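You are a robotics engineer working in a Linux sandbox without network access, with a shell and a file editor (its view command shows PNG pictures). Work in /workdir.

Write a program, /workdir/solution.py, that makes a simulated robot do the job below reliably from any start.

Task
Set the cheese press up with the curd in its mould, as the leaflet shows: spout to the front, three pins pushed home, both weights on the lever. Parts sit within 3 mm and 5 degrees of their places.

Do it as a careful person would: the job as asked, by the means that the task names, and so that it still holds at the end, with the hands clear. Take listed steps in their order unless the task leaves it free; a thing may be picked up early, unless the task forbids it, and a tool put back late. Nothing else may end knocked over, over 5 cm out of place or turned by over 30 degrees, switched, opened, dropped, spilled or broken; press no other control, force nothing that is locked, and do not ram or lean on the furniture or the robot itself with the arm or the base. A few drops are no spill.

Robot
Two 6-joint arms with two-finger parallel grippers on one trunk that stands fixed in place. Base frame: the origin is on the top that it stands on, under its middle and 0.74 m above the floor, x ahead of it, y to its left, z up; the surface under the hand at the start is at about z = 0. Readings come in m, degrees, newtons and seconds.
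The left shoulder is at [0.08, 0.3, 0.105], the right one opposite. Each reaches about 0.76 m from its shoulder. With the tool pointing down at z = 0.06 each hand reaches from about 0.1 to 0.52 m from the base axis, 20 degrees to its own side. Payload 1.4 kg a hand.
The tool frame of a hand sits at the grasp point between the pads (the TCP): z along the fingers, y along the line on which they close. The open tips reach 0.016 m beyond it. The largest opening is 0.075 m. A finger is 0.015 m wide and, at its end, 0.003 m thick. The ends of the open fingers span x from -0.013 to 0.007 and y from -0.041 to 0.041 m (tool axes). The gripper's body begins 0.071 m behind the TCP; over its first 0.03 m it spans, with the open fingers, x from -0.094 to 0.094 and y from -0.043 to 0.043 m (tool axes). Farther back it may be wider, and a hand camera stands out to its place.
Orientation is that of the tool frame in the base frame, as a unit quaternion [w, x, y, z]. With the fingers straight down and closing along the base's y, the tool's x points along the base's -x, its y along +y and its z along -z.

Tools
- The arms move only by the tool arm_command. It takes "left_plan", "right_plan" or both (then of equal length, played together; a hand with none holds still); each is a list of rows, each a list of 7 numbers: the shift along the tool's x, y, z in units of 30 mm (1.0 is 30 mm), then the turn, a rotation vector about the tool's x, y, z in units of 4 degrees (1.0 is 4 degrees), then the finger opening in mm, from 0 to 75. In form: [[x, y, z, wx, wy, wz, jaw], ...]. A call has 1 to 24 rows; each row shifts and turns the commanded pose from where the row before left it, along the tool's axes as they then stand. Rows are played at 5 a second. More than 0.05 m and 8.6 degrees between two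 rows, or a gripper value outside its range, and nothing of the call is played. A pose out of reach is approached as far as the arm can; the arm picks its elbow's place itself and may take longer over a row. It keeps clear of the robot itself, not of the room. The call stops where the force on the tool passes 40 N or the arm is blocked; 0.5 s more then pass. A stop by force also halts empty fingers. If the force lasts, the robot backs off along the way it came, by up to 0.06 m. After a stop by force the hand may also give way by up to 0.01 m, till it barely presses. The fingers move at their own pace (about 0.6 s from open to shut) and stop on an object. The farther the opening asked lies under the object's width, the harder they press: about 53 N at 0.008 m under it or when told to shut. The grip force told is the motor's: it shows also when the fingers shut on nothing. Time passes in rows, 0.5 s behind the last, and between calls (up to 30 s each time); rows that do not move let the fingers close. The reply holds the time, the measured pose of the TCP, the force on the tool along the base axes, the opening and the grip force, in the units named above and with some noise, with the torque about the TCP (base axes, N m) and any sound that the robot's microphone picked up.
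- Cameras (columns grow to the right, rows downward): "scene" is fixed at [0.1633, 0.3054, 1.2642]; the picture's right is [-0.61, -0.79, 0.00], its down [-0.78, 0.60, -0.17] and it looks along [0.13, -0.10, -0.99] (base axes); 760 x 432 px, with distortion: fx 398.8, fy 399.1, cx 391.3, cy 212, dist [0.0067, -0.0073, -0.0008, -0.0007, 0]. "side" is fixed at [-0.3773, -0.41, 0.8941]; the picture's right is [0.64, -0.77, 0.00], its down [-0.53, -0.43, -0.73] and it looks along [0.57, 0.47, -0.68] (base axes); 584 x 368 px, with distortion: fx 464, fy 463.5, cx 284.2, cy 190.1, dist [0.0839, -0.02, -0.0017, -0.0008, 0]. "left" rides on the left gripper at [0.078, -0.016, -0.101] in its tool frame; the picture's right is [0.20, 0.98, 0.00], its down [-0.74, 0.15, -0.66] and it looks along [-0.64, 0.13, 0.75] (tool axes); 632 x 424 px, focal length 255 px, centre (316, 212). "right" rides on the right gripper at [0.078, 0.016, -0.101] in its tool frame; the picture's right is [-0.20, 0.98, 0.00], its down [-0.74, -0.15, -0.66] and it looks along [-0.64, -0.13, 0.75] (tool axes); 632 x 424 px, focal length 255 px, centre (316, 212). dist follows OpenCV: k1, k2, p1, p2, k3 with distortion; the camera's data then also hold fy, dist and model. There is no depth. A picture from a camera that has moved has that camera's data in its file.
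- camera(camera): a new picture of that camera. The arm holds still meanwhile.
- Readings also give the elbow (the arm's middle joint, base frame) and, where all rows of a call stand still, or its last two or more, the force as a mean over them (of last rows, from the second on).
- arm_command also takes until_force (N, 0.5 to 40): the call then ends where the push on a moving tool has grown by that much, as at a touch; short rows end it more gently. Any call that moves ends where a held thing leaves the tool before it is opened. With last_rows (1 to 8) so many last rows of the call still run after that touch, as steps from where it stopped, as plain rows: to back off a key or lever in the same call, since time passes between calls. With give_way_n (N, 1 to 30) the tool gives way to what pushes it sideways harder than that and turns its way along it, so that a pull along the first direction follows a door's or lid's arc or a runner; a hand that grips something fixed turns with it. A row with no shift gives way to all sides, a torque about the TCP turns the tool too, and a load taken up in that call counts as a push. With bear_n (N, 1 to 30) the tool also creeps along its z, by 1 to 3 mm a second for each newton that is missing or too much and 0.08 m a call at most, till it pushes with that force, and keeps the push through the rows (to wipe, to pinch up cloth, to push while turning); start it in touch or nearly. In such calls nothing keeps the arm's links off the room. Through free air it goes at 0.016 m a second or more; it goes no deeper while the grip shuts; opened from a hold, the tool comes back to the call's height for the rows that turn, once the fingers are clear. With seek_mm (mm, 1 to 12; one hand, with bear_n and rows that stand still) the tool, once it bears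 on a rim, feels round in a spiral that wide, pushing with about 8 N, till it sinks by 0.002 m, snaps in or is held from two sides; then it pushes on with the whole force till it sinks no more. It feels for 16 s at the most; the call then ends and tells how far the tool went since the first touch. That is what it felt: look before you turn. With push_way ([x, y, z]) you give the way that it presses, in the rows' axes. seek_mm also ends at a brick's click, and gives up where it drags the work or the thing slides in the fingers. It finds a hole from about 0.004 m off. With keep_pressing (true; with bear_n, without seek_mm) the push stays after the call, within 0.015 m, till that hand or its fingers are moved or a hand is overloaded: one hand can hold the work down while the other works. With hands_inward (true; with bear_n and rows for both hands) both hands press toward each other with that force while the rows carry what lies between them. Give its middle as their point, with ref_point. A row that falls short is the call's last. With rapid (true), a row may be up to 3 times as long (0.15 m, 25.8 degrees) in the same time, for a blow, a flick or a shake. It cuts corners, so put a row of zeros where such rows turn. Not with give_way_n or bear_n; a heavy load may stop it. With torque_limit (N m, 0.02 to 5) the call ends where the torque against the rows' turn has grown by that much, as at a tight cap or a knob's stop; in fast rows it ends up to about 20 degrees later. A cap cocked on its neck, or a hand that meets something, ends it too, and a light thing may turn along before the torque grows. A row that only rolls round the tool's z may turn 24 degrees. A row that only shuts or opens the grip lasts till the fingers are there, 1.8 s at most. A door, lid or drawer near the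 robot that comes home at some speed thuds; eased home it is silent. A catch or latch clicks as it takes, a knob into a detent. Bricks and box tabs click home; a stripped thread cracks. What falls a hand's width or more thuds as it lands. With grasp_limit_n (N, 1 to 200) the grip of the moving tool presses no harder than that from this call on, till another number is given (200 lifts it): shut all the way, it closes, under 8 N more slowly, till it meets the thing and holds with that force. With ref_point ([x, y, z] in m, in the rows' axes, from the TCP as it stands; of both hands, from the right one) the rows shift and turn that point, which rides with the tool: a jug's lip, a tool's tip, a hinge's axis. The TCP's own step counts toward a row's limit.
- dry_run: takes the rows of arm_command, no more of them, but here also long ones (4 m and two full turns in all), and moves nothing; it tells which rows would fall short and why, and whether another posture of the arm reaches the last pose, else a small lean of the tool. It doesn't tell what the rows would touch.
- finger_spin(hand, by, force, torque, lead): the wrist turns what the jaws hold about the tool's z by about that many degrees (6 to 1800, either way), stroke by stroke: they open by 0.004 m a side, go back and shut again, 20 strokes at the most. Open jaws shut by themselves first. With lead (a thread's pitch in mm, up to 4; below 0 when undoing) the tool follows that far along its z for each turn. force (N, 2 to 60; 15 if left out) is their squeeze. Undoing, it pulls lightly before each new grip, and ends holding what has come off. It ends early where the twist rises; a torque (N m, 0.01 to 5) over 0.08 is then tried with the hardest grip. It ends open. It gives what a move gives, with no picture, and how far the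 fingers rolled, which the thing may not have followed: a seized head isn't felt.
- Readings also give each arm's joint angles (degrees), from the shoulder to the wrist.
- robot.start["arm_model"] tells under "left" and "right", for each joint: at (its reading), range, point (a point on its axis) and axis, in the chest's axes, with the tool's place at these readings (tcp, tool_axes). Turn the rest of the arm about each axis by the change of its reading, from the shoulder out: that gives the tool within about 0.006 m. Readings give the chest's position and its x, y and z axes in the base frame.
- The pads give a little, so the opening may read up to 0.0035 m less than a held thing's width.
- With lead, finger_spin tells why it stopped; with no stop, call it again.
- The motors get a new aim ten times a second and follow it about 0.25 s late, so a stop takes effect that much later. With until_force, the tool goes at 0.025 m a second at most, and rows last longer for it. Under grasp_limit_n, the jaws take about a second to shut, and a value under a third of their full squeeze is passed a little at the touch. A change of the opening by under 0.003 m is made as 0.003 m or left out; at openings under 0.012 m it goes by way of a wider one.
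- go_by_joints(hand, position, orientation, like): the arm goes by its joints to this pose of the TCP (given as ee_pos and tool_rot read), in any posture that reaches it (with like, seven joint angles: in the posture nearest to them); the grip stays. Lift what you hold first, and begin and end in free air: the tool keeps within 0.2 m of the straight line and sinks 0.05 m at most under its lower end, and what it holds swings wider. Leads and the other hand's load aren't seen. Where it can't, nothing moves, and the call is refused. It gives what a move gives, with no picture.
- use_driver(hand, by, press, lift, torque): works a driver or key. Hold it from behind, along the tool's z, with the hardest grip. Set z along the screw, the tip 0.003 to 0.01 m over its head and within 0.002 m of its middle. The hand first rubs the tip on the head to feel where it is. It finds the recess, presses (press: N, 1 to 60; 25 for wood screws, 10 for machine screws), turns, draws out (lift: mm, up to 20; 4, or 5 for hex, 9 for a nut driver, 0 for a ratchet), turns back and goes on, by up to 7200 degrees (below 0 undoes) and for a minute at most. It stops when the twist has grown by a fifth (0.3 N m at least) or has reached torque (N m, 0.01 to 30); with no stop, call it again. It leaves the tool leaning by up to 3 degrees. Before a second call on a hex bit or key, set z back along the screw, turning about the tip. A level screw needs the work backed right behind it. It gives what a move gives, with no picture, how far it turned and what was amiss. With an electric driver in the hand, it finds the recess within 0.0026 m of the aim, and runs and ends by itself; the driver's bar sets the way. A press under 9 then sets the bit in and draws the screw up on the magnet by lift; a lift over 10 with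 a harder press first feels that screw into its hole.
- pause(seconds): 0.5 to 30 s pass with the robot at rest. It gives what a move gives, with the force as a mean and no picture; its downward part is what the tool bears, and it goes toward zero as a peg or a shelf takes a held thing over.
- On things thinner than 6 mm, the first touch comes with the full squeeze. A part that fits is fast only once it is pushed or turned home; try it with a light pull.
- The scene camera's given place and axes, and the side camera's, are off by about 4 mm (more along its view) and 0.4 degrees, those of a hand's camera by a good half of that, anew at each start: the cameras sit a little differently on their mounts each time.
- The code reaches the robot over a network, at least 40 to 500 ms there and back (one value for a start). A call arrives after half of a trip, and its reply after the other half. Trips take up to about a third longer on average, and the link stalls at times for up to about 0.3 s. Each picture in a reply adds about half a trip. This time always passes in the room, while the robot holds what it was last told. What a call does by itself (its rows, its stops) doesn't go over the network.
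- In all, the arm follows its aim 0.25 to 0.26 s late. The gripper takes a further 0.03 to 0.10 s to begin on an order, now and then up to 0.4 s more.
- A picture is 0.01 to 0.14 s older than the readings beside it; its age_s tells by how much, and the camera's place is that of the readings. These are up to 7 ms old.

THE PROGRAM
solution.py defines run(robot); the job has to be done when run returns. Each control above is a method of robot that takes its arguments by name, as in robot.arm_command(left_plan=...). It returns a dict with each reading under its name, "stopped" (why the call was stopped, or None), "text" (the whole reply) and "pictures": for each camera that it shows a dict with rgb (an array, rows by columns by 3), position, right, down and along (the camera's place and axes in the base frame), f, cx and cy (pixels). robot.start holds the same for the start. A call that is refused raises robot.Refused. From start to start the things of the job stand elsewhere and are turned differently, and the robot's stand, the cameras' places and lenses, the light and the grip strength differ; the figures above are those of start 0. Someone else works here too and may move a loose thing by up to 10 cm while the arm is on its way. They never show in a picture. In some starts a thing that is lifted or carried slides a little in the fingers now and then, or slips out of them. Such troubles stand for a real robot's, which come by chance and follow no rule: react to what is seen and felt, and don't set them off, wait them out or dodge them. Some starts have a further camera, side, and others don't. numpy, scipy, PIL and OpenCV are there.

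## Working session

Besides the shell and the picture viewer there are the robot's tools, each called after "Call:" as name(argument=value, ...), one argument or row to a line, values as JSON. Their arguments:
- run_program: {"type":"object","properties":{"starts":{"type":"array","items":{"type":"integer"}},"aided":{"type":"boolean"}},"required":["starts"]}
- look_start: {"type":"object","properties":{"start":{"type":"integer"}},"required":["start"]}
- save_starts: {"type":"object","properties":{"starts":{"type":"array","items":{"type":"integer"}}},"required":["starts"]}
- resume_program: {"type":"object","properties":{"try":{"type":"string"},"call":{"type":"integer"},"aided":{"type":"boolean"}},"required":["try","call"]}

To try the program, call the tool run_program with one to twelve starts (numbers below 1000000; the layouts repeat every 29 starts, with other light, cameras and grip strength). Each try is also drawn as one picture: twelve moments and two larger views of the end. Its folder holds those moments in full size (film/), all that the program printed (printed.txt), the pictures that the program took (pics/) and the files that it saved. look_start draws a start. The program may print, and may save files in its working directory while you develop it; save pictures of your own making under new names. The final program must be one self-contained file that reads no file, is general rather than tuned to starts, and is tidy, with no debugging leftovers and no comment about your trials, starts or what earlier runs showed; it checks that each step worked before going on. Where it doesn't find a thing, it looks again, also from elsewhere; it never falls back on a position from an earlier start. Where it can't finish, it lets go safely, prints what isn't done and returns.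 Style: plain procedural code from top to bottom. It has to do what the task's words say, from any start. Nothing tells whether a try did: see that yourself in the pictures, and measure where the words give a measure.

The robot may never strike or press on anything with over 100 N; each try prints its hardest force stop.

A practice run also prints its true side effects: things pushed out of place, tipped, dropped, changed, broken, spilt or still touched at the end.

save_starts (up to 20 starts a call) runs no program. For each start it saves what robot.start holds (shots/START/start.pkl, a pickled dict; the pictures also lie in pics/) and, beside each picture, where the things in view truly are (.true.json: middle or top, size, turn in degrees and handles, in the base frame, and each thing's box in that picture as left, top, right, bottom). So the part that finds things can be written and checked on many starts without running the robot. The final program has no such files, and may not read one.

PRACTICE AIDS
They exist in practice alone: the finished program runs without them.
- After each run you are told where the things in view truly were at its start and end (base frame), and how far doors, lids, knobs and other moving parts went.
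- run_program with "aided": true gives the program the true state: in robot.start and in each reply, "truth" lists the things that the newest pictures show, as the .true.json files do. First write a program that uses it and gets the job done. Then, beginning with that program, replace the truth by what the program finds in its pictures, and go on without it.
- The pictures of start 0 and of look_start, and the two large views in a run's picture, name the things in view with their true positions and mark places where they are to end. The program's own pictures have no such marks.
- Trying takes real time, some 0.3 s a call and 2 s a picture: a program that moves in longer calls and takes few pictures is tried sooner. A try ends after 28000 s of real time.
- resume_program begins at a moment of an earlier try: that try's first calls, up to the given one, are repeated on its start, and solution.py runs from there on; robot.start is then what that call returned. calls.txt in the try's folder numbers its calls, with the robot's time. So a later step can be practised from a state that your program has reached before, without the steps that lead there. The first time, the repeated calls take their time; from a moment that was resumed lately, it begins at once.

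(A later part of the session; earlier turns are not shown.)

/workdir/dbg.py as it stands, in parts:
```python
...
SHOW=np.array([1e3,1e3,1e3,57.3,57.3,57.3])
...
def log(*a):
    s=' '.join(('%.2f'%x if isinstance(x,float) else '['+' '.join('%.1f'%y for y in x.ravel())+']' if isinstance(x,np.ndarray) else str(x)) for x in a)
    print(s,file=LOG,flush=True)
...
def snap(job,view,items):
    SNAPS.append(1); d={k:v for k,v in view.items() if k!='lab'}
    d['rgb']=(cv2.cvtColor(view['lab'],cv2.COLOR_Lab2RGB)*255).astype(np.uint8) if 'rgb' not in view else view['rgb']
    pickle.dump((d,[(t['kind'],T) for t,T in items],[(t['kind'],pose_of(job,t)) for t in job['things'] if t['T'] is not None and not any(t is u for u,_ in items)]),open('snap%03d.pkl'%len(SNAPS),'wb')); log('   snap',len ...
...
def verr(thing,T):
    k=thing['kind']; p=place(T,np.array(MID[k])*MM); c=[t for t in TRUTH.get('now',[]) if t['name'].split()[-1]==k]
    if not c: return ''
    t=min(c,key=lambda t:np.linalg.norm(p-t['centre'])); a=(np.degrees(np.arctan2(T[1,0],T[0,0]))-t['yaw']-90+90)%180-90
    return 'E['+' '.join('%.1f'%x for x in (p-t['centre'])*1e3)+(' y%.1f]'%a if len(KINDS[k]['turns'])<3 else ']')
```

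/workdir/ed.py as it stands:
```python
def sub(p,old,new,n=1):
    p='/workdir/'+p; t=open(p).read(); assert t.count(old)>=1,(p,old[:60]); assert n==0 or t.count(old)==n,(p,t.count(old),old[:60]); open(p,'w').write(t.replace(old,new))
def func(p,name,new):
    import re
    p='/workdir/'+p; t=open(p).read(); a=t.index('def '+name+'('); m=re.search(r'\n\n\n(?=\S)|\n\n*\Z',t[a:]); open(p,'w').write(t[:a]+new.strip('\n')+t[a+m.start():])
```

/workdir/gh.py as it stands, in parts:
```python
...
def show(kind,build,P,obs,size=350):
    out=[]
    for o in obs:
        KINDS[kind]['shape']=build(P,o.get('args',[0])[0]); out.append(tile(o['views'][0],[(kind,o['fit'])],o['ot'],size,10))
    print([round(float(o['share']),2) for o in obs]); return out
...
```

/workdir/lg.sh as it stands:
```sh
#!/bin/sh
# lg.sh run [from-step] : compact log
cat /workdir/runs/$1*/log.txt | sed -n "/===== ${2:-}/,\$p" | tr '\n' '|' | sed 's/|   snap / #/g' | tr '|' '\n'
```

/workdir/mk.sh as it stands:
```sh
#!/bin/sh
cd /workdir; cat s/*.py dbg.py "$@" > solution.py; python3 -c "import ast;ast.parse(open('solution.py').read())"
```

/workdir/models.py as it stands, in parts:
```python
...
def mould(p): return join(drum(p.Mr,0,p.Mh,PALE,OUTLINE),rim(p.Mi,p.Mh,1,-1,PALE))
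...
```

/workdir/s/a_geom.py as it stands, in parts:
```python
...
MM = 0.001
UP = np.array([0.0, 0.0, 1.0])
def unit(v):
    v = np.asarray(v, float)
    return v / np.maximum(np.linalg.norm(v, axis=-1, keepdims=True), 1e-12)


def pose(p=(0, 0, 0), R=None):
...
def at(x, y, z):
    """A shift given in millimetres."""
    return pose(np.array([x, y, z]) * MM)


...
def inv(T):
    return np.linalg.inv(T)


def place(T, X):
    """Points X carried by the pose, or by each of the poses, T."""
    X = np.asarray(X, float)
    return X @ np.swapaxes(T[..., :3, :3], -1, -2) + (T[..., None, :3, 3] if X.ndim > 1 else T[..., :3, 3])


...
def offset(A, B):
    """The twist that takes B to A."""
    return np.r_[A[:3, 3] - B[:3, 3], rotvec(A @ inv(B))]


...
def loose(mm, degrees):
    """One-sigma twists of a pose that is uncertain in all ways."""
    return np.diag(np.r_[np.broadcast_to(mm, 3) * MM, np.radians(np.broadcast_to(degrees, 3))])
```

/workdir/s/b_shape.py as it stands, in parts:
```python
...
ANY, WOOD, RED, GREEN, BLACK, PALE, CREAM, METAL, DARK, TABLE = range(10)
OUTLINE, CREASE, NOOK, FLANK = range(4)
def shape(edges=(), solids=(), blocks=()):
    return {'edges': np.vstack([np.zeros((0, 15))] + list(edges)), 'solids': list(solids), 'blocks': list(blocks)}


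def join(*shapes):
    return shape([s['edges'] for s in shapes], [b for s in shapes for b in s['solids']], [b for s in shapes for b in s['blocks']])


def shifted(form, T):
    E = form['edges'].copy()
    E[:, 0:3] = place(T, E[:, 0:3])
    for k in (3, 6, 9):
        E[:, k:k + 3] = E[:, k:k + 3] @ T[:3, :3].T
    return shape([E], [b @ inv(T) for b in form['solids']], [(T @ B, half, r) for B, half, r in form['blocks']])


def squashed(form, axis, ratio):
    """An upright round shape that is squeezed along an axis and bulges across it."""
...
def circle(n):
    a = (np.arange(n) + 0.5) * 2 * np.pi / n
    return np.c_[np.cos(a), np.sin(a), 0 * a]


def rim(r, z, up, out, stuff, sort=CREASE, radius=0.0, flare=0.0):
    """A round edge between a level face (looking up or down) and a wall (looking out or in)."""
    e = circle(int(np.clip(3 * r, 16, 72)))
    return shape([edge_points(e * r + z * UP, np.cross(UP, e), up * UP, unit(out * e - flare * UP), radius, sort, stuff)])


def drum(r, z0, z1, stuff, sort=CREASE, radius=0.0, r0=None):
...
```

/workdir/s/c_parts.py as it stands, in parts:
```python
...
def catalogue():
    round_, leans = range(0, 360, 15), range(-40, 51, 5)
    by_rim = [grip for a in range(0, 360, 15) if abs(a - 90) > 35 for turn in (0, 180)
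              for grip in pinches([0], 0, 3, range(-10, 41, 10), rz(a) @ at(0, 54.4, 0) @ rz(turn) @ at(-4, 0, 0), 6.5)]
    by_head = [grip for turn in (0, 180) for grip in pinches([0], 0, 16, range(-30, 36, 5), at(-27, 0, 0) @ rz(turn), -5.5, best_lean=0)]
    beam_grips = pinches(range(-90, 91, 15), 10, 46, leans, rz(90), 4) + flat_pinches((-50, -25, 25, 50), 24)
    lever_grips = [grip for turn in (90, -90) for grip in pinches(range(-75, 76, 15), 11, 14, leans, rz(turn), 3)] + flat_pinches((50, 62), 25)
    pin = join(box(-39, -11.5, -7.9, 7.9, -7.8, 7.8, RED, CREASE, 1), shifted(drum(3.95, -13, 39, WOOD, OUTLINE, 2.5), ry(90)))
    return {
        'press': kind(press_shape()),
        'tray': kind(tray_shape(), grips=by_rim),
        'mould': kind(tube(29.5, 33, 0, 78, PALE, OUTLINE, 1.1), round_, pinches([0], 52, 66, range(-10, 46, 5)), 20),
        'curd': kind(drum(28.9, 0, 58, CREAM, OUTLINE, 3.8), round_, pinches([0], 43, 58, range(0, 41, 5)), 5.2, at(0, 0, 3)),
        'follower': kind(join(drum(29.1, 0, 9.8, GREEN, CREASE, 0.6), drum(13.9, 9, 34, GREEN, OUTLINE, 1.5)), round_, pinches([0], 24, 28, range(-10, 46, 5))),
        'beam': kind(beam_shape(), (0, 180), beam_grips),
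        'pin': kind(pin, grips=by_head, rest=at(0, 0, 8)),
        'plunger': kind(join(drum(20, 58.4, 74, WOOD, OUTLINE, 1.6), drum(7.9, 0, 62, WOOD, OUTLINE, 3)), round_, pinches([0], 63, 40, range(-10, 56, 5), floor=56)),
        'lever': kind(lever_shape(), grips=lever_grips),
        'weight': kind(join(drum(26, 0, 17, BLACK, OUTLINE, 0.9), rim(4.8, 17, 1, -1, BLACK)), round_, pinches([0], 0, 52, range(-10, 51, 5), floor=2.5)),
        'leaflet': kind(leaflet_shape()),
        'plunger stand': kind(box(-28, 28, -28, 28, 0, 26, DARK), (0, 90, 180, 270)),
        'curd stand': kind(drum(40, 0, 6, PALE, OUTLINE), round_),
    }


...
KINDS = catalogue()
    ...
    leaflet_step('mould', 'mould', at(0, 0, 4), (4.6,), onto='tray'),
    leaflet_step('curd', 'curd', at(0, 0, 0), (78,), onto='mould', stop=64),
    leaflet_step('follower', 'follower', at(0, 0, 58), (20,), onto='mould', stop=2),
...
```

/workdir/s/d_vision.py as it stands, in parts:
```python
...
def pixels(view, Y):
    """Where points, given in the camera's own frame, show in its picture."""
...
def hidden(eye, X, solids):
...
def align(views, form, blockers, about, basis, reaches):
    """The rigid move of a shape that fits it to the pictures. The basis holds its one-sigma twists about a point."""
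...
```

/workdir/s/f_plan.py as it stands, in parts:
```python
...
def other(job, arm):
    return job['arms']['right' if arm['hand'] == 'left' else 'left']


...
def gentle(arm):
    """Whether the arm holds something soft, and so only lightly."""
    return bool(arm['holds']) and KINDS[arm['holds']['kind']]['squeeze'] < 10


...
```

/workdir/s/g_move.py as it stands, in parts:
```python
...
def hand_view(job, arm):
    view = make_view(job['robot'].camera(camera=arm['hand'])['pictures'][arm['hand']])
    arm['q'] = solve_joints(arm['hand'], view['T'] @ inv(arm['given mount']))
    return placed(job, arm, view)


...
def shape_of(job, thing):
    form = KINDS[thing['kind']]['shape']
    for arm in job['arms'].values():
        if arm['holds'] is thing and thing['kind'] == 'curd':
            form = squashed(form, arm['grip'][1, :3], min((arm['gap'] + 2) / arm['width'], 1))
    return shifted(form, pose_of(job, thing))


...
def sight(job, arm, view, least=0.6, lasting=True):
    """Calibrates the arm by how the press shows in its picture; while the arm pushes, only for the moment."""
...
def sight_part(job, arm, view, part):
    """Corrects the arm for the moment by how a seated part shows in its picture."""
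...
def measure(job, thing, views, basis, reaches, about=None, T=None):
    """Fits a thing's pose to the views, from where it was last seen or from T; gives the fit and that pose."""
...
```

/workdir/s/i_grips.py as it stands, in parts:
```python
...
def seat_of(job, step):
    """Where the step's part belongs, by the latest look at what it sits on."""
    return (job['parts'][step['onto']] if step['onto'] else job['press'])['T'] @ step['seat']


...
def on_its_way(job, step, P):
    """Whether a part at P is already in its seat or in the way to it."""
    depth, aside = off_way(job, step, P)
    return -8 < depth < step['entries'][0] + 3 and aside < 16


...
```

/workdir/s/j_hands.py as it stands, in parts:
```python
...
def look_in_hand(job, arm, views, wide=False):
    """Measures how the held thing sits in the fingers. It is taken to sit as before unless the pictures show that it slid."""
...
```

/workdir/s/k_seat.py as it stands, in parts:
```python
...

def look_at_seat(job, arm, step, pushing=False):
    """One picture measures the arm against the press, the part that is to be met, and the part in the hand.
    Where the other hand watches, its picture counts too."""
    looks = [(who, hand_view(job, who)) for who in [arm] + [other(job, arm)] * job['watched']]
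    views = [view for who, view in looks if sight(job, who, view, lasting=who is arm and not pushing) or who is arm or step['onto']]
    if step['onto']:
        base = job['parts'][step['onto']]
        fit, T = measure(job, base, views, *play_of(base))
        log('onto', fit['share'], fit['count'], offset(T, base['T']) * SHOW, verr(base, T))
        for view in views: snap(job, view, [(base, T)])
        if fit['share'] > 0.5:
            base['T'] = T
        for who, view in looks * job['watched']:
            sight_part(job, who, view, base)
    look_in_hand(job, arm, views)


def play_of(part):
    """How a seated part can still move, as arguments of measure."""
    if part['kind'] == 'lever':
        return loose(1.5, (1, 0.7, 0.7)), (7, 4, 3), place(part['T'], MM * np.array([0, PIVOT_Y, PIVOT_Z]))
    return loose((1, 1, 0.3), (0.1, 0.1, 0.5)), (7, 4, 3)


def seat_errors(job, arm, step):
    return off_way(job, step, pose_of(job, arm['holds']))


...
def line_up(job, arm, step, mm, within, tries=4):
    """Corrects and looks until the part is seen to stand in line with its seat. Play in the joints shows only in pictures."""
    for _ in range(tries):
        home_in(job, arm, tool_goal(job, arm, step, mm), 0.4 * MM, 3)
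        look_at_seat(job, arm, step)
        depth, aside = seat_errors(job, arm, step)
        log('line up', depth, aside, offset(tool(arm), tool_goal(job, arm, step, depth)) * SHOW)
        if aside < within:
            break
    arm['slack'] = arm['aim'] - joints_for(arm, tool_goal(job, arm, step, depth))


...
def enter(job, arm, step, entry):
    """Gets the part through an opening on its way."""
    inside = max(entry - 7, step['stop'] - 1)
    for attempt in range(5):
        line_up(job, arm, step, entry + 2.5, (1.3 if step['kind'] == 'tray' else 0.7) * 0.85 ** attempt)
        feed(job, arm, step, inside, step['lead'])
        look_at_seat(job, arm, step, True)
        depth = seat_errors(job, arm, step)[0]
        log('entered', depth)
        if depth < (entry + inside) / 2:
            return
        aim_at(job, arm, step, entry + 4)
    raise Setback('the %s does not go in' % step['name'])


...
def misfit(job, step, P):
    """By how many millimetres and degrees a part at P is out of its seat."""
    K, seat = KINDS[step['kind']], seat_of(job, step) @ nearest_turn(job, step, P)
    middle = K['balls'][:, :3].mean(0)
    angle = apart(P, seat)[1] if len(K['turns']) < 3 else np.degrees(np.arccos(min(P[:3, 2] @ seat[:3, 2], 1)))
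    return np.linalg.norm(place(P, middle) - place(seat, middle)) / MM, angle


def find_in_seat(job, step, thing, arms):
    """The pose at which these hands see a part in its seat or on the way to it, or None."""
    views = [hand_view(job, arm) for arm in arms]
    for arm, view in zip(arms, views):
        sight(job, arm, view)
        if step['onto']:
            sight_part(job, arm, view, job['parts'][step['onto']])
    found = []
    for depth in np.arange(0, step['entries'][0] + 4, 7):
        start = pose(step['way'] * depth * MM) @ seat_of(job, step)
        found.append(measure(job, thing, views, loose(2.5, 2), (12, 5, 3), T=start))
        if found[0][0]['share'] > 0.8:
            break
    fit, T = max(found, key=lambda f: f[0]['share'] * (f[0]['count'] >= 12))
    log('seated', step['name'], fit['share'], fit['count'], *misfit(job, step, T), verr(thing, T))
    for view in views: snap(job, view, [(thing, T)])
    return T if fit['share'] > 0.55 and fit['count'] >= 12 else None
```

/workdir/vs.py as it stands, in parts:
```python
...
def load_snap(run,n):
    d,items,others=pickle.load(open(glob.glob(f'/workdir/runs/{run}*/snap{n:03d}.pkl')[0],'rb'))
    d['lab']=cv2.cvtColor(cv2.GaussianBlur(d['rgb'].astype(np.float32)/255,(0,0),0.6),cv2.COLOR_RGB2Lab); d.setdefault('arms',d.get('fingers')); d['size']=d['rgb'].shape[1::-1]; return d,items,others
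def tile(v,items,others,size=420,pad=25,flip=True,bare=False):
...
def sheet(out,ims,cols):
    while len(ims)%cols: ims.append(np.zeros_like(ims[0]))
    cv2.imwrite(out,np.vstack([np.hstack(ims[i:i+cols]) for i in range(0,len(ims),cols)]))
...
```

View /workdir/v/a.png

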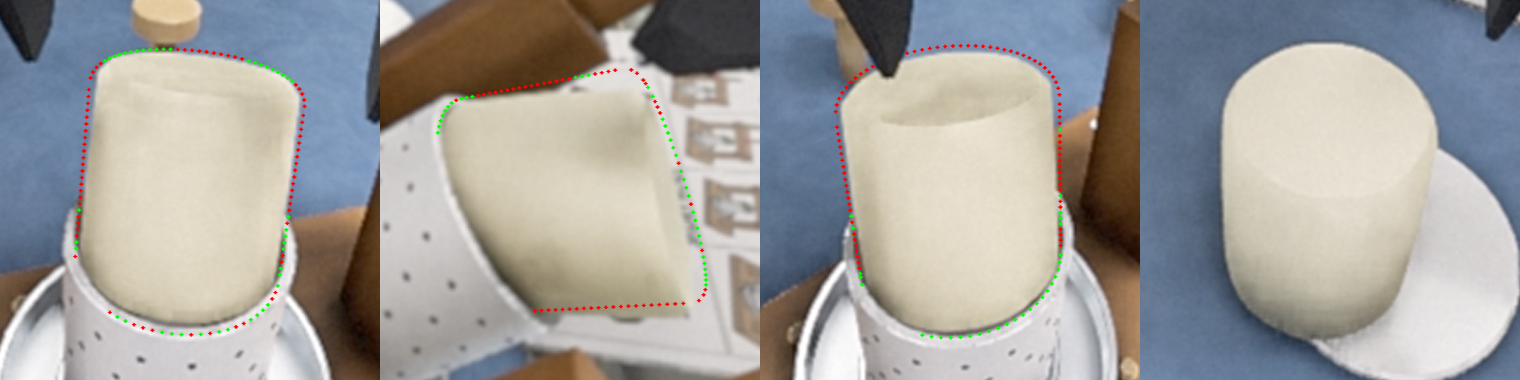

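```bash
cd /workdir; export OMP_NUM_THREADS=1; ls runs/020_start0 | grep -v snap; python3 - <<'E'
exec(open('ed.py').read())
func('s/b_shape.py','squashed','''def squashed(form, axis, ratio):
    """An upright drum that is squeezed along an axis."""
    S = np.eye(3) + (ratio - 1) * np.outer(axis, axis)
    E = form['edges'].copy()
    E[:, 0:3] = E[:, 0:3] @ S
    flank = np.flatnonzero(E[:, 13] == FLANK)
    E[flank, 0:3] += np.outer((1 - ratio) * E[flank, 12] * (-1) ** flank, np.cross(UP, axis))
    E[flank, 12] *= ratio
    return shape([E], [b @ pose(R=inv(S)) for b in form['solids']], form['blocks'])
''')
E
cat > t10.py <<'E'
exec(open('vs.py').read().split("if __name__")[0])
import itertools
def curd(r,rt,c0,c1,h=58): return join(drum(r,0,h-6,CREAM,OUTLINE,c0) if 0 else shape(), 
    rim(rt,h,1,1,CREAM,OUTLINE,c1), (lambda d: dict(d,edges=d['edges'][~((d['edges'][:,13]!=FLANK)&(d['edges'][:,2]>0.03))]))(drum(rt,0,h,CREAM,OUTLINE,c0,r)))
data=[]
for run,ns,d in (('020_start8',(64,65),(-4.2,2.5,3.8)),('020_start0',(46,47),(-4.2,2.3,3.6)),('020_start8',(54,),(-3.3,0.3,2.3)),('020_start0',(36,),(0,0,2.4))):
    L=[load_snap(run,n) for n in ns]; views=[l[0] for l in L]; T=at(*d)@L[0][1][0][1]; bl=[p for k,P in L[0][2] for p in shifted(KINDS[k]['shape'],P)['solids']]
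    ay=T[:3,:3].T@(views[0]['T'][:3,:3]@np.array([0.98,0.15,0.13])); ay[2]=0; data.append((views,T,bl,unit(ay),len(ns)>1,L))
res=[]
for r,dt,c0,c1,q in itertools.product((28.2,28.6,29),(0,-0.8),(3,4.5),(0.5,2),(0.876,)):
    out=[]
    for views,T,bl,ay,held,L in data:
        F=curd(r,r+dt,c0,c1); F=squashed(F,ay,q) if held else F
        f=align(views,shifted(F,T),bl,place(T,(0,0,.045)),loose(4,3 if held else .3),(7,4,3)); out.append((f['share'],offset(f['move']@T,T)[:3]*1e3,f['move']@T,F))
    res.append((sum(o[0] for o in out),(r,dt,c0,c1,q),out))
res.sort(key=lambda r:-r[0])
for s,p,out in res[:7]: print(p,*['%.2f %s'%(o[0],np.round(o[1],1)) for o in out])
ims=[]
for (views,T,bl,ay,held,L),o in zip(data[:2],res[0][2]):
    KINDS['curd']['shape']=o[3]
    for l in L: ims.append(tile(l[0],[('curd',o[2])],l[2],380))
sheet('v/a.png',ims,4)
E
python3 t10.py
```

```text
calls.txt
film
film.png
k.pkl
log.txt
pics
printed.txt
route.pkl
solution.py
(28.2, 0, 4.5, 2, 0.876) 0.82 [-0.5  0.6 -0.9] 0.76 [-0.  -0.9 -1. ] 0.97 [ 1.5  0.1 -1.1] 0.99 [-1.8 -0.5 -1. ]
(28.6, 0, 4.5, 2, 0.876) 0.66 [-1.4  0.3 -0.9] 0.66 [-0.1 -0.4 -1.2] 0.97 [ 2.7 -0.1 -2.5] 1.00 [-0.6 -0.2 -2.5]
(28.2, 0, 4.5, 0.5, 0.876) 0.68 [-1.7  0.5 -1.1] 0.71 [-0.3 -0.9 -1.3] 0.92 [ 1.9  0.  -2.2] 0.98 [-1.4 -0.3 -2.2]
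(28.6, -0.8, 4.5, 2, 0.876) 0.75 [-1.1  0.1 -0.8] 0.73 [ 0.2 -0.8 -0.9] 0.86 [ 1.9  0.1 -0.9] 0.92 [-1.5 -0.4 -0.7]
(28.2, -0.8, 4.5, 2, 0.876) 0.76 [-0.1  0.4 -0.8] 0.77 [ 0.1 -1.1 -0.8] 0.84 [0.8 0.2 0.4] 0.85 [-2.6 -0.8  0.6]
(28.2, 0, 3, 2, 0.876) 0.71 [-1.4  0.5 -0.7] 0.64 [-0.8 -1.3 -0.7] 0.89 [ 1.9 -0.  -1.3] 0.98 [-1.3 -0.3 -1.3]
(28.6, 0, 4.5, 0.5, 0.876) 0.64 [-1.8  0.1 -1.3] 0.59 [-1.6 -1.7 -1.2] 0.97 [ 3.  -0.1 -3.6] 0.99 [-0.3 -0.  -3.6]
```

```bash
cd /workdir; export OMP_NUM_THREADS=1; sed -i 's/itertools.product((28.2,28.6,29),(0,-0.8),(3,4.5),(0.5,2),(0.876,))/itertools.product((27.7,28,28.3),(0,),(4.5,6),(2,3,4.5),(0.876,0.9))/' t10.py; python3 t10.py
```

```text
(28, 0, 4.5, 3, 0.876) 0.84 [-0.3  0.5 -0.6] 0.80 [-0.2 -1.  -0.9] 0.97 [0.5 0.1 0.5] 0.99 [-2.6 -0.8  0.5]
(28.3, 0, 4.5, 4.5, 0.876) 0.82 [ 0.2  0.5 -0.4] 0.80 [ 0.1 -0.8 -0.5] 0.97 [1.  0.  0.6] 1.00 [-2.2 -0.8  0.6]
(28, 0, 4.5, 2, 0.876) 0.82 [-0.5  0.6 -0.9] 0.81 [-0.1 -1.  -1. ] 0.96 [ 0.8  0.1 -0.3] 0.99 [-2.3 -0.7 -0.3]
(28.3, 0, 4.5, 3, 0.876) 0.82 [-0.2  0.6 -0.7] 0.76 [ 0.1 -0.7 -0.8] 0.97 [ 1.5  0.  -0.6] 1.00 [-1.8 -0.6 -0.6]
(28.3, 0, 6, 3, 0.876) 0.79 [-0.2  0.5 -0.9] 0.78 [-0.4 -1.  -1.2] 0.97 [ 0.9  0.  -0.3] 1.00 [-2.2 -0.8 -0.4]
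(28.3, 0, 6, 2, 0.876) 0.79 [-0.5  0.5 -1. ] 0.77 [-0.2 -1.  -1.3] 0.98 [ 1.2  0.  -1.1] 1.00 [-2.  -0.7 -1.2]
(28, 0, 4.5, 4.5, 0.876) 0.81 [-0.   0.4 -0.3] 0.71 [-0.3 -1.  -0.8] 0.98 [0.1 0.2 1.7] 1.00 [-3.  -1.   1.7]
```

```bash
cd /workdir; export OMP_NUM_THREADS=1; python3 - <<'E'
exec(open('ed.py').read())
sub('s/c_parts.py',"drum(28.9, 0, 58, CREAM, OUTLINE, 3.8)","drum(28.2, 0, 58, CREAM, OUTLINE, 4.2)")
sub('s/c_parts.py',"(78,), onto='mould', stop=64)","(78, 62), onto='mould', stop=47)")
sub('s/c_parts.py',"5.2, at(0, 0, 3))","5.2, at(0, 0, 5))")
sub('s/g_move.py',"min((arm['gap'] + 2) / arm['width'], 1)","min(arm['gap'] / arm['width'], 1)")
func('s/k_seat.py','look_at_seat','''def look_at_base(job, step, arms, lasting):
    """A picture from each hand measures its arm against the press and against the part that is to be met; gives the views."""
    looks = [(arm, hand_view(job, arm)) for arm in arms]
    views = [view for arm, view in looks if sight(job, arm, view, lasting=lasting and arm is arms[0]) or arm is arms[0] or step['onto']]
    if step['onto']:
        base = job['parts'][step['onto']]
        fit, T = measure(job, base, views, *play_of(base))
        log('onto', fit['share'], fit['count'], offset(T, base['T']) * SHOW, verr(base, T))
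        for view in views: snap(job, view, [(base, T)])
        if fit['share'] > 0.5:
            base['T'] = T
        for arm, view in looks * (len(arms) > 1):
            sight_part(job, arm, view, base)
    return views


def look_at_seat(job, arm, step, pushing=False):
    """Measures the seat and the part in the hand. Where the other hand watches, its picture counts too."""
    look_in_hand(job, arm, look_at_base(job, step, [arm] + [other(job, arm)] * job['watched'], not pushing))
''')
func('s/k_seat.py','find_in_seat','''def yellowness(view, mould, radii, height):
    """How yellow the picture is on some rings of the mould, as far as they show."""
    X = place(mould['T'], MM * np.vstack([circle(48) * r + height * UP for r in radii]))
    uv = pixels(view, place(inv(view['T']), X[~hidden(view['T'][:3, 3], X, shifted(KINDS['mould']['shape'], mould['T'])['solids'] + view['arms'])]))
    u, v = uv[((uv >= 0) & (uv < view['size'])).all(1)].astype(int).T
    return np.median(view['lab'][v, u, 2] / (view['lab'][v, u, 0] + 16)) if len(u) > 8 else np.nan


def curd_has_sunk(view, mould):
    """Whether the curd's colour shows down in the mould, and no longer at its mouth."""
    outside, mouth, inside = (yellowness(view, mould, *rings) for rings in (((33.5,), 66), ((29,), 72), ((6, 14, 22), 58)))
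    log('sunk', outside, mouth, inside)
    return inside - outside > 0.07 and mouth < (inside + outside) / 2


def find_in_seat(job, step, thing, arms):
    """The pose at which these hands see a part in its seat or on the way to it, or None."""
    views, found = look_at_base(job, step, arms, True), []
    if step['kind'] == 'curd' and any(curd_has_sunk(view, job['parts']['mould']) for view in views):
        return seat_of(job, step)
    for depth in np.arange(0, step['entries'][0] + 4, 7):
        start = pose(step['way'] * depth * MM) @ seat_of(job, step)
        fit, T = measure(job, thing, views, loose(2.5, 2 + 4 * (depth > 0)), (12, 5, 3), place(start, KINDS[step['kind']]['balls'][:, :3].mean(0)), start)
        found.append((fit['share'] * (fit['count'] >= 12 and on_its_way(job, step, T)), T))
        if found[0][0] > 0.8:
            break
    share, T = max(found, key=lambda f: f[0])
    log('seated', step['name'], share, *misfit(job, step, T), verr(thing, T))
    for view in views: snap(job, view, [(thing, T)])
    return T if share > 0.55 else None
''')
sub('s/k_seat.py',"""        depth = seat_errors(job, arm, step)[0]
        log('entered', depth)
        if depth < (entry + inside) / 2:
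            return
""","""        depth, aside = seat_errors(job, arm, step)
        log('entered', depth, aside)
        if depth < (entry + inside) / 2 and (aside < 4 or not gentle(arm)):
            return
""")
E
grep -n "def gentle" -A3 s/*.py; grep -n "def loose" -A4 s/*.py; ./mk.sh
```

```text
s/f_plan.py:99:def gentle(arm):
s/f_plan.py-100-    """Whether the arm holds something soft, and so only lightly."""
s/f_plan.py-101-    return bool(arm['holds']) and KINDS[arm['holds']['kind']]['squeeze'] < 10
s/f_plan.py-102-
s/a_geom.py:91:def loose(mm, degrees):
s/a_geom.py-92-    """One-sigma twists of a pose that is uncertain in all ways."""
s/a_geom.py-93-    return np.diag(np.r_[np.broadcast_to(mm, 3) * MM, np.radians(np.broadcast_to(degrees, 3))])
s/a_geom.py-94-
s/a_geom.py-95-
```

Call:
run_program(
  starts=[0,8],
  aided=true,
)

```text
start 0: the program ran to its end; ended at 1043 s after 427 calls; force stops 0; side effects: none; picture: runs/021_start0/film.png
truly, at the start (base frame, m): steel whey tray middle [0.297, 0.536, 0.009], turned -91.0 degrees; white cheese mould middle [0.248, 0.358, 0.039], turned -102.0 degrees; fresh curd middle [0.37, 0.363, 0.035], turned 172.0 degrees; green follower middle [0.092, 0.008, 0.017], turned 178.0 degrees; oak cross beam middle [0.26, -0.101, 0.012], turned -89.0 degrees; red press pin middle [0.363, -0.074, 0.008], turned -97.0 degrees; red press pin middle [0.395, -0.142, 0.008], turned -93.0 degrees; red press pin middle [0.391, -0.188, 0.008], turned -93.0 degrees; beech plunger middle [0.547, 0.068, 0.037], turned 166.0 degrees; ash lever middle [0.534, -0.211, 0.028], turned -59.0 degrees; iron press weight middle [0.173, -0.23, 0.009], turned -59.0 degrees; iron press weight middle [0.345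, -0.253, 0.009], turned 172.0 degrees; curd stand middle [0.384, 0.343, 0.003], turned -99.0 degrees; plunger stand middle [0.233, 0.135, 0.013], turned -90.0 degrees; cheese press leaflet middle [0.629, 0.438, 0.133], turned -97.0 degrees
truly, at the end (base frame, m): steel whey tray middle [0.345, 0.12, 0.031], turned -90.0 degrees; white cheese mould middle [0.394, 0.094, 0.071], turned -138.0 degrees; fresh curd middle [0.379, 0.104, 0.062], turned 120.0 degrees; green follower middle [0.092, 0.008, 0.017], turned 178.0 degrees; oak cross beam middle [0.26, -0.101, 0.012], turned -89.0 degrees; red press pin middle [0.363, -0.074, 0.008], turned -97.0 degrees; red press pin middle [0.395, -0.142, 0.008], turned -93.0 degrees; red press pin middle [0.391, -0.188, 0.008], turned -93.0 degrees; beech plunger middle [0.547, 0.068, 0.037], turned 166.0 degrees; ash lever middle [0.534, -0.211, 0.028], turned -59.0 degrees; iron press weight middle [0.173, -0.23, 0.009], turned -59.0 degrees; iron press weight middle [0.345, -0.253, 0.009], turned 172.0 degrees; separator disc middle [0.163, -0.876, 0.013], turned -90.0 degrees
curd, try 1: the curd is not in its seat
curd, try 2: the curd is nowhere to be seen
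curd, try 3: the curd is nowhere to be seen
curd, try 4: the curd is nowhere to be seen
curd, try 5: the curd is nowhere to be seen
curd, try 6: the curd is nowhere to be seen
curd, try 7: the curd is nowhere to be seen
Stopped: the curd could not be set.
Not done: curd, follower, beam, left pin, right pin, plunger, lever, lever pin, first weight, second weight.

start 8: the program ran to its end; ended at 968 s after 707 calls; force stops 3, the hardest at 41 N; side effects: none; picture: runs/021_start8/film.png
truly, at the start (base frame, m): steel whey tray middle [0.252, 0.386, 0.009], turned -68.0 degrees; white cheese mould middle [0.167, 0.142, 0.039], turned -60.0 degrees; fresh curd middle [0.353, 0.233, 0.035], turned -77.0 degrees; green follower middle [0.532, 0.005, 0.017], turned 110.0 degrees; oak cross beam middle [0.245, -0.167, 0.012], turned -88.0 degrees; red press pin middle [0.329, -0.159, 0.008], turned -111.0 degrees; red press pin middle [0.355, -0.231, 0.008], turned -70.0 degrees; red press pin middle [0.337, -0.293, 0.008], turned -98.0 degrees; beech plunger middle [0.165, -0.104, 0.037], turned -118.0 degrees; ash lever middle [0.448, -0.316, 0.028], turned -87.0 degrees; iron press weight middle [0.204, -0.368, 0.009], turned -102.0 degrees; iron press weight middle [0.294, -0.43, 0.009], turned -133.0 degrees; curd stand middle [0.353, 0.233, 0.003], turned -77.0 degrees; cheese press leaflet middle [0.658, 0.382, 0.133], turned -89.0 degrees; plunger stand middle [0.233, 0.035, 0.013], turned -90.0 degrees
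truly, at the end (base frame, m): steel whey tray middle [0.347, 0.027, 0.031], turned -117.0 degrees; white cheese mould middle [0.358, 0.022, 0.065], turned -78.0 degrees; fresh curd middle [0.358, 0.02, 0.055], turned -99.0 degrees; green follower middle [0.357, 0.023, 0.101], turned 101.0 degrees; oak cross beam middle [0.358, 0.02, 0.152], turned -90.0 degrees; red press pin middle [0.346, 0.12, 0.152], turned -92.0 degrees; red press pin middle [0.355, -0.231, 0.008], turned -70.0 degrees; red press pin middle [0.346, -0.08, 0.152], turned -90.0 degrees; beech plunger middle [0.358, 0.021, 0.155], turned -83.0 degrees; ash lever middle [0.358, 0.007, 0.219], turned -90.0 degrees; iron press weight middle [0.204, -0.368, 0.009], turned -102.0 degrees; iron press weight middle [0.294, -0.43, 0.009], turned -133.0 degrees
left pin, try 1: the pin is not in the fingers as it was taken
left pin, try 2: the pin is not in the fingers as it was taken
right pin, try 1: the right arm was stopped: stopped in row 2 (right hand): the force on the tool passed its limit at 40 N (the readings are from after the stop); the commanded pose is now the measured one
lever pin, try 1: the pin is not where it was seen
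lever pin, try 2: no grip on the pin
lever pin, try 3: no grip on the pin
lever pin, try 4: no grip on the pin
lever pin, try 5: no grip on the pin
lever pin, try 6: no grip on the pin
lever pin, try 7: no grip on the pin
Stopped: the lever pin could not be set.
Not done: lever pin, first weight, second weight.
```

```bash
cd /workdir; ./lg.sh 021_start0 curd | grep -v '^sight\|^travel' | cut -c1-150 | head -48
```

```text
===== curd
grip curd left 1.00 False 20.00 [-1.0 -3.6 53.3]
found 1.00 119 [0.1 -0.5 -0.8 0.1 -0.0 -0.0] E[4.2 2.7 0.5] #50
near 0.68 163 [-0.1 -0.2 0.3 -0.1 -0.1 -0.0] E[4.0 2.6 0.8]
shut 50.80 4.70 [-0.2 0.6 0.0 0.0 -0.2 0.2]
in hand 0.81 87 50.40 [-0.5 -0.2 0.7 -0.4 -0.3 0.4] E[5.6 3.0 0.3] #51
onto 0.78 122 [0.5 0.3 0.3 -0.0 0.0 0.0] E[7.5 3.0 0.0] #52
in hand 0.81 88 50.40 [0.4 -0.2 -0.3 -0.1 -0.2 -0.0] E[7.0 2.1 0.4] #53
view from right 66 4.24
onto 0.79 238 [-0.5 0.2 0.7 -0.0 0.1 0.0] E[7.0 3.2 0.8] #54 #55
in hand 0.79 149 50.40 [0.3 -0.2 0.1 -0.2 -0.4 0.2] E[7.4 2.0 -0.5] #56 #57
onto 0.84 253 [-0.0 -0.0 0.1 -0.0 0.0 0.0] E[7.0 3.2 0.8] #58 #59
in hand 0.80 148 50.40 [0.1 -0.2 0.1 -0.2 -0.4 0.4] E[6.8 2.0 0.1] #60 #61
line up 79.30 0.19 [-0.1 -0.1 -0.0 0.2 -0.4 -0.5]
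feed 71 71.85 0.88 [-0.4 -0.8 -0.0 0.2 -0.3 -0.4] [1.4 -1.9 -0.2] None
feed 70 71.35 0.46 [0.2 -0.4 -0.0 0.2 -0.3 -0.4] [0.6 -0.5 0.0] None
onto 0.85 255 [-0.2 -0.0 -0.1 -0.0 0.0 0.0] E[6.8 3.2 0.7] #62 #63
in hand 0.67 105 50.40 [-0.0 -0.0 -0.1 0.1 -0.1 0.2] E[7.0 2.5 -0.2] #64 #65
entered 71.08 0.63
feed 66 67.70 0.73 [-0.4 -0.6 -0.0 -0.1 -0.3 -0.7] [1.2 -0.4 -1.0] None
feed 64.30 64.60 0.89 [-0.8 -0.4 -0.0 -0.1 -0.3 -0.7] [1.9 -0.6 -0.8] None
onto 0.86 267 [-0.7 0.2 0.1 -0.0 0.0 -0.0] E[7.2 2.5 0.8] #66 #67
in hand 0.69 88 50.40 [-0.1 0.1 -0.4 0.6 0.8 -0.0] E[6.2 1.8 0.7] #68 #69
line up 63.83 0.60 [0.5 0.4 0.0 -0.0 0.9 0.1]
feed 55 56.14 0.45 [0.6 0.0 0.0 -0.1 0.9 0.1] [0.2 -0.4 -1.5] None
feed 53.86 55.03 1.07 [1.2 -0.2 0.0 -0.1 0.9 0.1] [0.3 -1.0 -1.1] None
onto 0.84 261 [0.0 -0.0 -0.0 -0.0 0.0 -0.0] E[7.2 2.5 0.8] #70 #71
in hand 0.74 87 50.40 [-0.3 0.2 0.1 0.3 0.5 0.2] E[6.8 1.8 0.7] #72 #73
entered 54.98 1.14
feed 47 48.08 1.18 [1.1 -0.6 0.0 -0.4 1.0 -0.2] [2.1 -1.1 -0.8] None
feed 45.92 46.28 1.26 [1.3 -0.4 0.0 -0.4 1.0 -0.2] [1.2 -1.1 -1.2] None
onto 0.82 254 [-0.0 0.0 -0.1 -0.0 0.0 0.0] E[7.2 2.5 0.7] #74 #75
in hand 0.70 73 50.40 [-0.0 0.0 -0.1 0.0 0.0 0.2] E[6.3 2.6 0.1] #76 #77
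release 46.41 1.43
onto 0.36 104 [0.4 0.9 -0.1 -0.0 -0.0 -0.0] E[-29.4 30.4 -5.4] #78 #79
sunk 0.039681543 -0.011410811 -0.0056370217
sunk 0.021307608 0.011094128 -0.262152
seated curd 0.37 22.75 12.35 E[-14.7 17.1 16.3] #80 #81
view from left 39 5.07
onto 0.39 76 [-0.3 0.3 -0.0 0.0 0.0 0.0] E[-30.1 29.8 -5.4] #82
sunk -0.0038402933 -0.0077793472 -0.0019457274
seated curd 0.45 55.13 6.15 E[-14.6 16.1 48.7] #83
SETBACK the curd is not in its seat
search curd 0.14 [511.2 -117.0 5.0]
search curd 0.20 [362.5 329.2 5.0]
search curd 0.09 [536.1 -158.2 5.0]
search curd 0.18 [363.4 327.1 5.0]
search curd 0.13 [595.7 238.2 5.0]
```

```bash
cd /workdir; export OMP_NUM_THREADS=1; python3 vs.py v/a.png 021_start0 330 4 74 75 78b 79b && echo ok; grep -n "" runs/021_start0/calls.txt | awk -F: '$1>=1' | tail -n +1 | sed -n 1,3p | cut -c1-200; sed -n 1,400p s/i_grips.py | grep -n "def opening" -A4; grep -n "def opening" -A4 s/*.py
```

```text
ok
1:1 7.7 s arm_command
2:2 13.0 s arm_command
3:3 13.2 s camera
3:def opening(width):
4-    return np.minimum(np.maximum(width + 14, 18), 75)
5-
6-
7-def hand_balls(arm, G, jaw):
s/i_grips.py:3:def opening(width):
s/i_grips.py-4-    return np.minimum(np.maximum(width + 14, 18), 75)
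s/i_grips.py-5-
s/i_grips.py-6-
s/i_grips.py-7-def hand_balls(arm, G, jaw):
```

View /workdir/v/a.png

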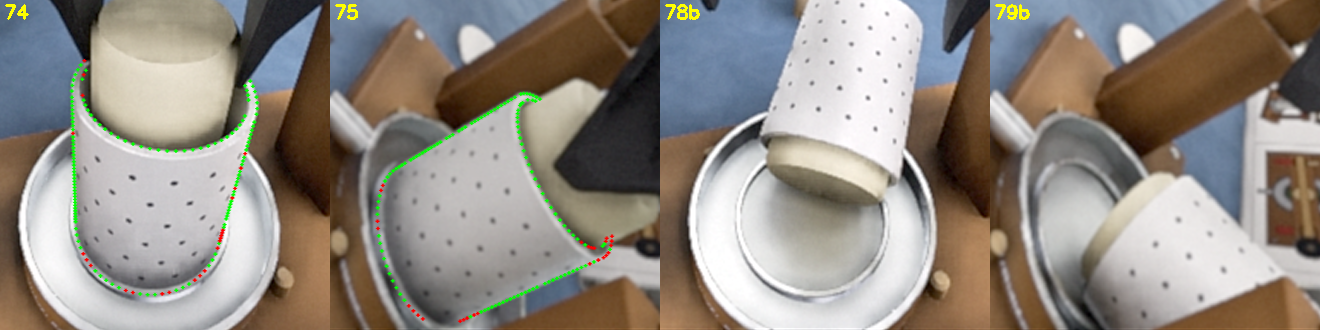

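```bash
cd /workdir; ls runs/021_start0/pics | head -100 | tr '\n' ' ' | cut -c1-1500; echo; awk 'NR>=165 && NR<=260' runs/021_start0/calls.txt | awk '{printf "%s:%s:%s ", $1,$2,substr($4,1,3)}'
```

```text
000_left.json 000_left.png 000_right.json 000_right.png 000_scene.json 000_scene.png 000_side.json 000_side.png 005_scene.json 005_scene.png 009_left.json 009_left.png 012_left.json 012_left.png 014_left.json 014_left.png 018_left.json 018_left.png 020_left.json 020_left.png 023_left.json 023_left.png 026_left.json 026_left.png 033_right.json 033_right.png 037_right.json 037_right.png 041_right.json 041_right.png 044_right.json 044_right.png 046_right.json 046_right.png 050_right.json 050_right.png 052_right.json 052_right.png 056_scene.json 056_scene.png 060_left.json 060_left.png 063_left.json 063_left.png 069_left.json 069_left.png 079_left.json 079_left.png 083_left.json 083_left.png 084_right.json 084_right.png 088_left.json 088_left.png 089_right.json 089_right.png 094_left.json 094_left.png 095_right.json 095_right.png 099_left.json 099_left.png 100_right.json 100_right.png 102_left.json 102_left.png 103_right.json 103_right.png 108_left.json 108_left.png 109_right.json 109_right.png 112_left.json 112_left.png 113_right.json 113_right.png 114_scene.json 114_scene.png 121_left.json 121_left.png 125_left.json 125_left.png 131_left.json 131_left.png 135_left.json 135_left.png 138_left.json 138_left.png 139_right.json 139_right.png 144_left.json 144_left.png 145_right.json 145_right.png 149_left.json 149_left.png 150_right.json 150_right.png 155_left.json 155_left.png 

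165:351.2:arm 166:351.4:cam 167:351.6:cam 168:353.3:arm 169:354.6:arm 170:355.9:arm 171:356.0:cam 172:356.3:cam 173:358.5:arm 174:359.8:arm 175:359.9:cam 176:360.2:cam 177:362.1:arm 178:363.4:arm 179:364.7:arm 180:365.9:arm 181:367.2:arm 182:367.3:cam 183:367.6:cam 184:369.7:arm 185:371.0:arm 186:371.1:cam 187:371.4:cam 188:373.3:arm 189:374.6:arm 190:375.8:arm 191:376.0:cam 192:376.2:cam 193:377.9:arm 194:379.6:arm 195:379.8:cam 196:380.0:cam 197:386.4:arm 198:391.1:arm 199:394.1:arm 200:396.0:arm 201:396.1:cam 202:398.7:pau 203:398.9:cam 204:400.6:cam 205:407.8:arm 206:410.3:arm 207:410.4:cam 208:411.8:cam 209:418.8:arm 210:420.7:arm 211:420.8:cam 212:427.3:arm 213:429.5:arm 214:435.1:arm 215:437.4:arm 216:437.6:cam 217:444.0:arm 218:446.2:arm 219:450.0:arm 220:450.1:cam 221:454.6:arm 222:460.2:arm 223:461.4:arm 224:461.6:cam 225:467.9:arm 226:469.1:arm 227:474.5:arm 228:474.7:cam 229:480.7:arm 230:486.4:arm 231:487.8:arm 232:488.0:cam 233:494.2:arm 234:495.7:arm 235:498.9:arm 236:499.0:cam 237:502.8:arm 238:506.6:arm 239:506.8:cam 240:511.3:arm 241:513.5:pau 242:513.6:cam 243:515.2:cam 244:516.4:cam 245:517.7:cam 246:524.8:arm 247:526.6:arm 248:526.8:cam 249:533.0:arm 250:535.3:arm 251:540.9:arm 252:543.1:arm 253:543.3:cam 254:549.5:arm 255:551.8:arm 256:555.5:arm 257:555.7:cam 258:560.1:arm 259:565.7:arm 260:567.0:arm 
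```

```bash
cd /workdir; cat > solution.py <<'E'
import cv2, numpy as np
def run(robot):
    ims=[]
    def shot():
        ims.append(np.hstack([robot.camera(camera=c)['pictures'][c]['rgb'][::-1,::-1,::-1] for c in ('left','right')]))
    shot()
    r=robot.arm_command(left_plan=[[0,0,0,0,0,0,72]]*2); print(r['left_ee_pos'],r['left_finger_gap'],r['left_finger_force'],r['left_contact_force'])
    shot(); robot.pause(seconds=2); shot()
    cv2.imwrite('a.png',cv2.resize(np.vstack(ims),None,fx=0.6,fy=0.6,interpolation=cv2.INTER_AREA))
E
```

```text
(no output)
```

Call:
resume_program(
  try="021_start0",
  call=192,
)

```text
start 0: the program ran to its end; ended at 382 s after 8 calls; force stops 0; side effects: none; picture: runs/022_start0/film.png
truly, at the start (base frame, m): steel whey tray middle [0.297, 0.536, 0.009], turned -91.0 degrees; white cheese mould middle [0.248, 0.358, 0.039], turned -102.0 degrees; fresh curd middle [0.37, 0.363, 0.035], turned 172.0 degrees; green follower middle [0.092, 0.008, 0.017], turned 178.0 degrees; oak cross beam middle [0.26, -0.101, 0.012], turned -89.0 degrees; red press pin middle [0.363, -0.074, 0.008], turned -97.0 degrees; red press pin middle [0.395, -0.142, 0.008], turned -93.0 degrees; red press pin middle [0.391, -0.188, 0.008], turned -93.0 degrees; beech plunger middle [0.547, 0.068, 0.037], turned 166.0 degrees; ash lever middle [0.534, -0.211, 0.028], turned -59.0 degrees; iron press weight middle [0.173, -0.23, 0.009], turned -59.0 degrees; iron press weight middle [0.345, -0.253, 0.009], turned 172.0 degrees; curd stand middle [0.384, 0.343, 0.003], turned -99.0 degrees; plunger stand middle [0.233, 0.135, 0.013], turned -90.0 degrees; cheese press leaflet middle [0.629, 0.438, 0.133], turned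 -97.0 degrees
truly, at the end (base frame, m): steel whey tray middle [0.344, 0.12, 0.031], turned -89.0 degrees; white cheese mould middle [0.355, 0.123, 0.07], turned -158.0 degrees; fresh curd middle [0.354, 0.123, 0.055], turned 134.0 degrees; green follower middle [0.092, 0.008, 0.017], turned 178.0 degrees; oak cross beam middle [0.26, -0.101, 0.012], turned -89.0 degrees; red press pin middle [0.363, -0.074, 0.008], turned -97.0 degrees; red press pin middle [0.395, -0.142, 0.008], turned -93.0 degrees; red press pin middle [0.391, -0.188, 0.008], turned -93.0 degrees; beech plunger middle [0.547, 0.068, 0.037], turned 166.0 degrees; ash lever middle [0.534, -0.211, 0.028], turned -59.0 degrees; iron press weight middle [0.173, -0.23, 0.009], turned -59.0 degrees; iron press weight middle [0.345, -0.253, 0.009], turned 172.0 degrees; plunger stand middle [0.233, 0.135, 0.013], turned -90.0 degrees; curd stand middle [0.384, 0.343, 0.003], turned -99.0 degrees; cheese press leaflet middle [0.629, 0.438, 0.133], turned -97.0 degrees
[0.3603, 0.1252, 0.1277] 0.0714 0.0 [-0.5, 0.5, -0.6]
```

View /workdir/runs/022_start0/a.png

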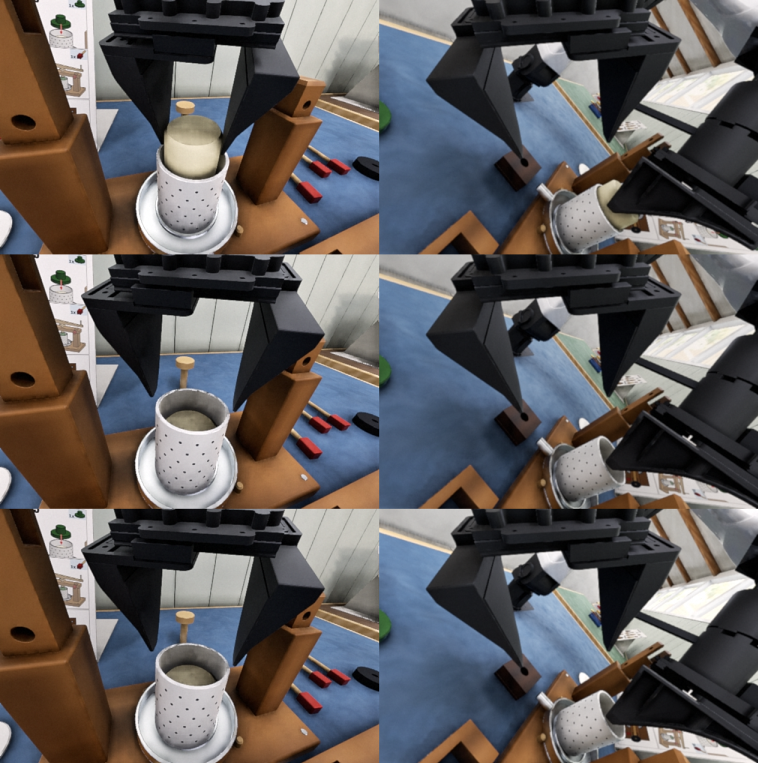

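```bash
cd /workdir; cat > solution.py <<'E'
import cv2, numpy as np
def run(robot):
    ims=[]
    def shot():
        p=robot.camera(camera='left'); ims.append(p['pictures']['left']['rgb'][::-1,::-1,::-1][150:424,200:440])
        print([(t['name'][-5:],t['centre'],t['tilt'],t['yaw']) for t in p['truth'] if t['name'][-5:] in ('mould',' curd',' tray')])
    for lim in (4,3.4,2.8,2.2,1.6,1):
        r=robot.arm_command(left_plan=[[0,0,0,0,0,0,0]]*4,grasp_limit_n=lim); print(lim,r['left_finger_gap'],r['left_finger_force'],r['stopped'])
        shot()
        if r['left_finger_gap']<0.04: break
    cv2.imwrite('a.png',np.hstack(ims))
E
```

```text
(no output)
```

Call:
resume_program(
  try="021_start0",
  call=192,
  aided=true,
)

```text
start 0: the program ran to its end; ended at 386 s after 12 calls; force stops 0; side effects: press curd is still touched; picture: runs/023_start0/film.png
truly, at the start (base frame, m): steel whey tray middle [0.297, 0.536, 0.009], turned -91.0 degrees; white cheese mould middle [0.248, 0.358, 0.039], turned -102.0 degrees; fresh curd middle [0.37, 0.363, 0.035], turned 172.0 degrees; green follower middle [0.092, 0.008, 0.017], turned 178.0 degrees; oak cross beam middle [0.26, -0.101, 0.012], turned -89.0 degrees; red press pin middle [0.363, -0.074, 0.008], turned -97.0 degrees; red press pin middle [0.395, -0.142, 0.008], turned -93.0 degrees; red press pin middle [0.391, -0.188, 0.008], turned -93.0 degrees; beech plunger middle [0.547, 0.068, 0.037], turned 166.0 degrees; ash lever middle [0.534, -0.211, 0.028], turned -59.0 degrees; iron press weight middle [0.173, -0.23, 0.009], turned -59.0 degrees; iron press weight middle [0.345, -0.253, 0.009], turned 172.0 degrees; curd stand middle [0.384, 0.343, 0.003], turned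 -99.0 degrees; plunger stand middle [0.233, 0.135, 0.013], turned -90.0 degrees; cheese press leaflet middle [0.629, 0.438, 0.133], turned -97.0 degrees
truly, at the end (base frame, m): steel whey tray middle [0.345, 0.12, 0.031], turned -90.0 degrees; white cheese mould middle [0.357, 0.121, 0.065], turned -159.0 degrees; fresh curd middle [0.359, 0.121, 0.102], turned 131.0 degrees; green follower middle [0.092, 0.008, 0.017], turned 178.0 degrees; oak cross beam middle [0.26, -0.101, 0.012], turned -89.0 degrees; red press pin middle [0.363, -0.074, 0.008], turned -97.0 degrees; red press pin middle [0.395, -0.142, 0.008], turned -93.0 degrees; red press pin middle [0.391, -0.188, 0.008], turned -93.0 degrees; beech plunger middle [0.547, 0.068, 0.037], turned 166.0 degrees; ash lever middle [0.534, -0.211, 0.028], turned -59.0 degrees; iron press weight middle [0.173, -0.23, 0.009], turned -59.0 degrees; iron press weight middle [0.345, -0.253, 0.009], turned 172.0 degrees; plunger stand middle [0.233, 0.135, 0.013], turned -90.0 degrees; curd stand middle [0.384, 0.343, 0.003], turned -99.0 degrees; cheese press leaflet middle [0.629, 0.438, 0.133], turned -97.0 degrees
4 0.0504 4.0 None
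[(' tray', [0.345, 0.12, 0.031], 0, -90.0), ('mould', [0.357, 0.121, 0.065], 0, -159.0), (' curd', [0.359, 0.121, 0.102], 1, 131.0)]
3.4 0.0504 4.1 None
[(' tray', [0.345, 0.12, 0.031], 0, -90.0), ('mould', [0.357, 0.121, 0.065], 0, -159.0), (' curd', [0.359, 0.121, 0.102], 1, 131.0)]
2.8 0.0504 4.2 None
[(' tray', [0.345, 0.12, 0.031], 0, -90.0), ('mould', [0.357, 0.121, 0.065], 0, -159.0), (' curd', [0.359, 0.121, 0.102], 1, 131.0)]
2.2 0.0504 4.2 None
[(' tray', [0.345, 0.12, 0.031], 0, -90.0), ('mould', [0.357, 0.121, 0.065], 0, -159.0), (' curd', [0.359, 0.121, 0.102], 1, 131.0)]
1.6 0.0504 4.2 None
[(' tray', [0.345, 0.12, 0.031], 0, -90.0), ('mould', [0.357, 0.121, 0.065], 0, -159.0), (' curd', [0.359, 0.121, 0.102], 1, 131.0)]
1 0.0504 4.9 None
[(' tray', [0.345, 0.12, 0.031], 0, -90.0), ('mould', [0.357, 0.121, 0.065], 0, -159.0), (' curd', [0.359, 0.121, 0.102], 1, 131.0)]
```

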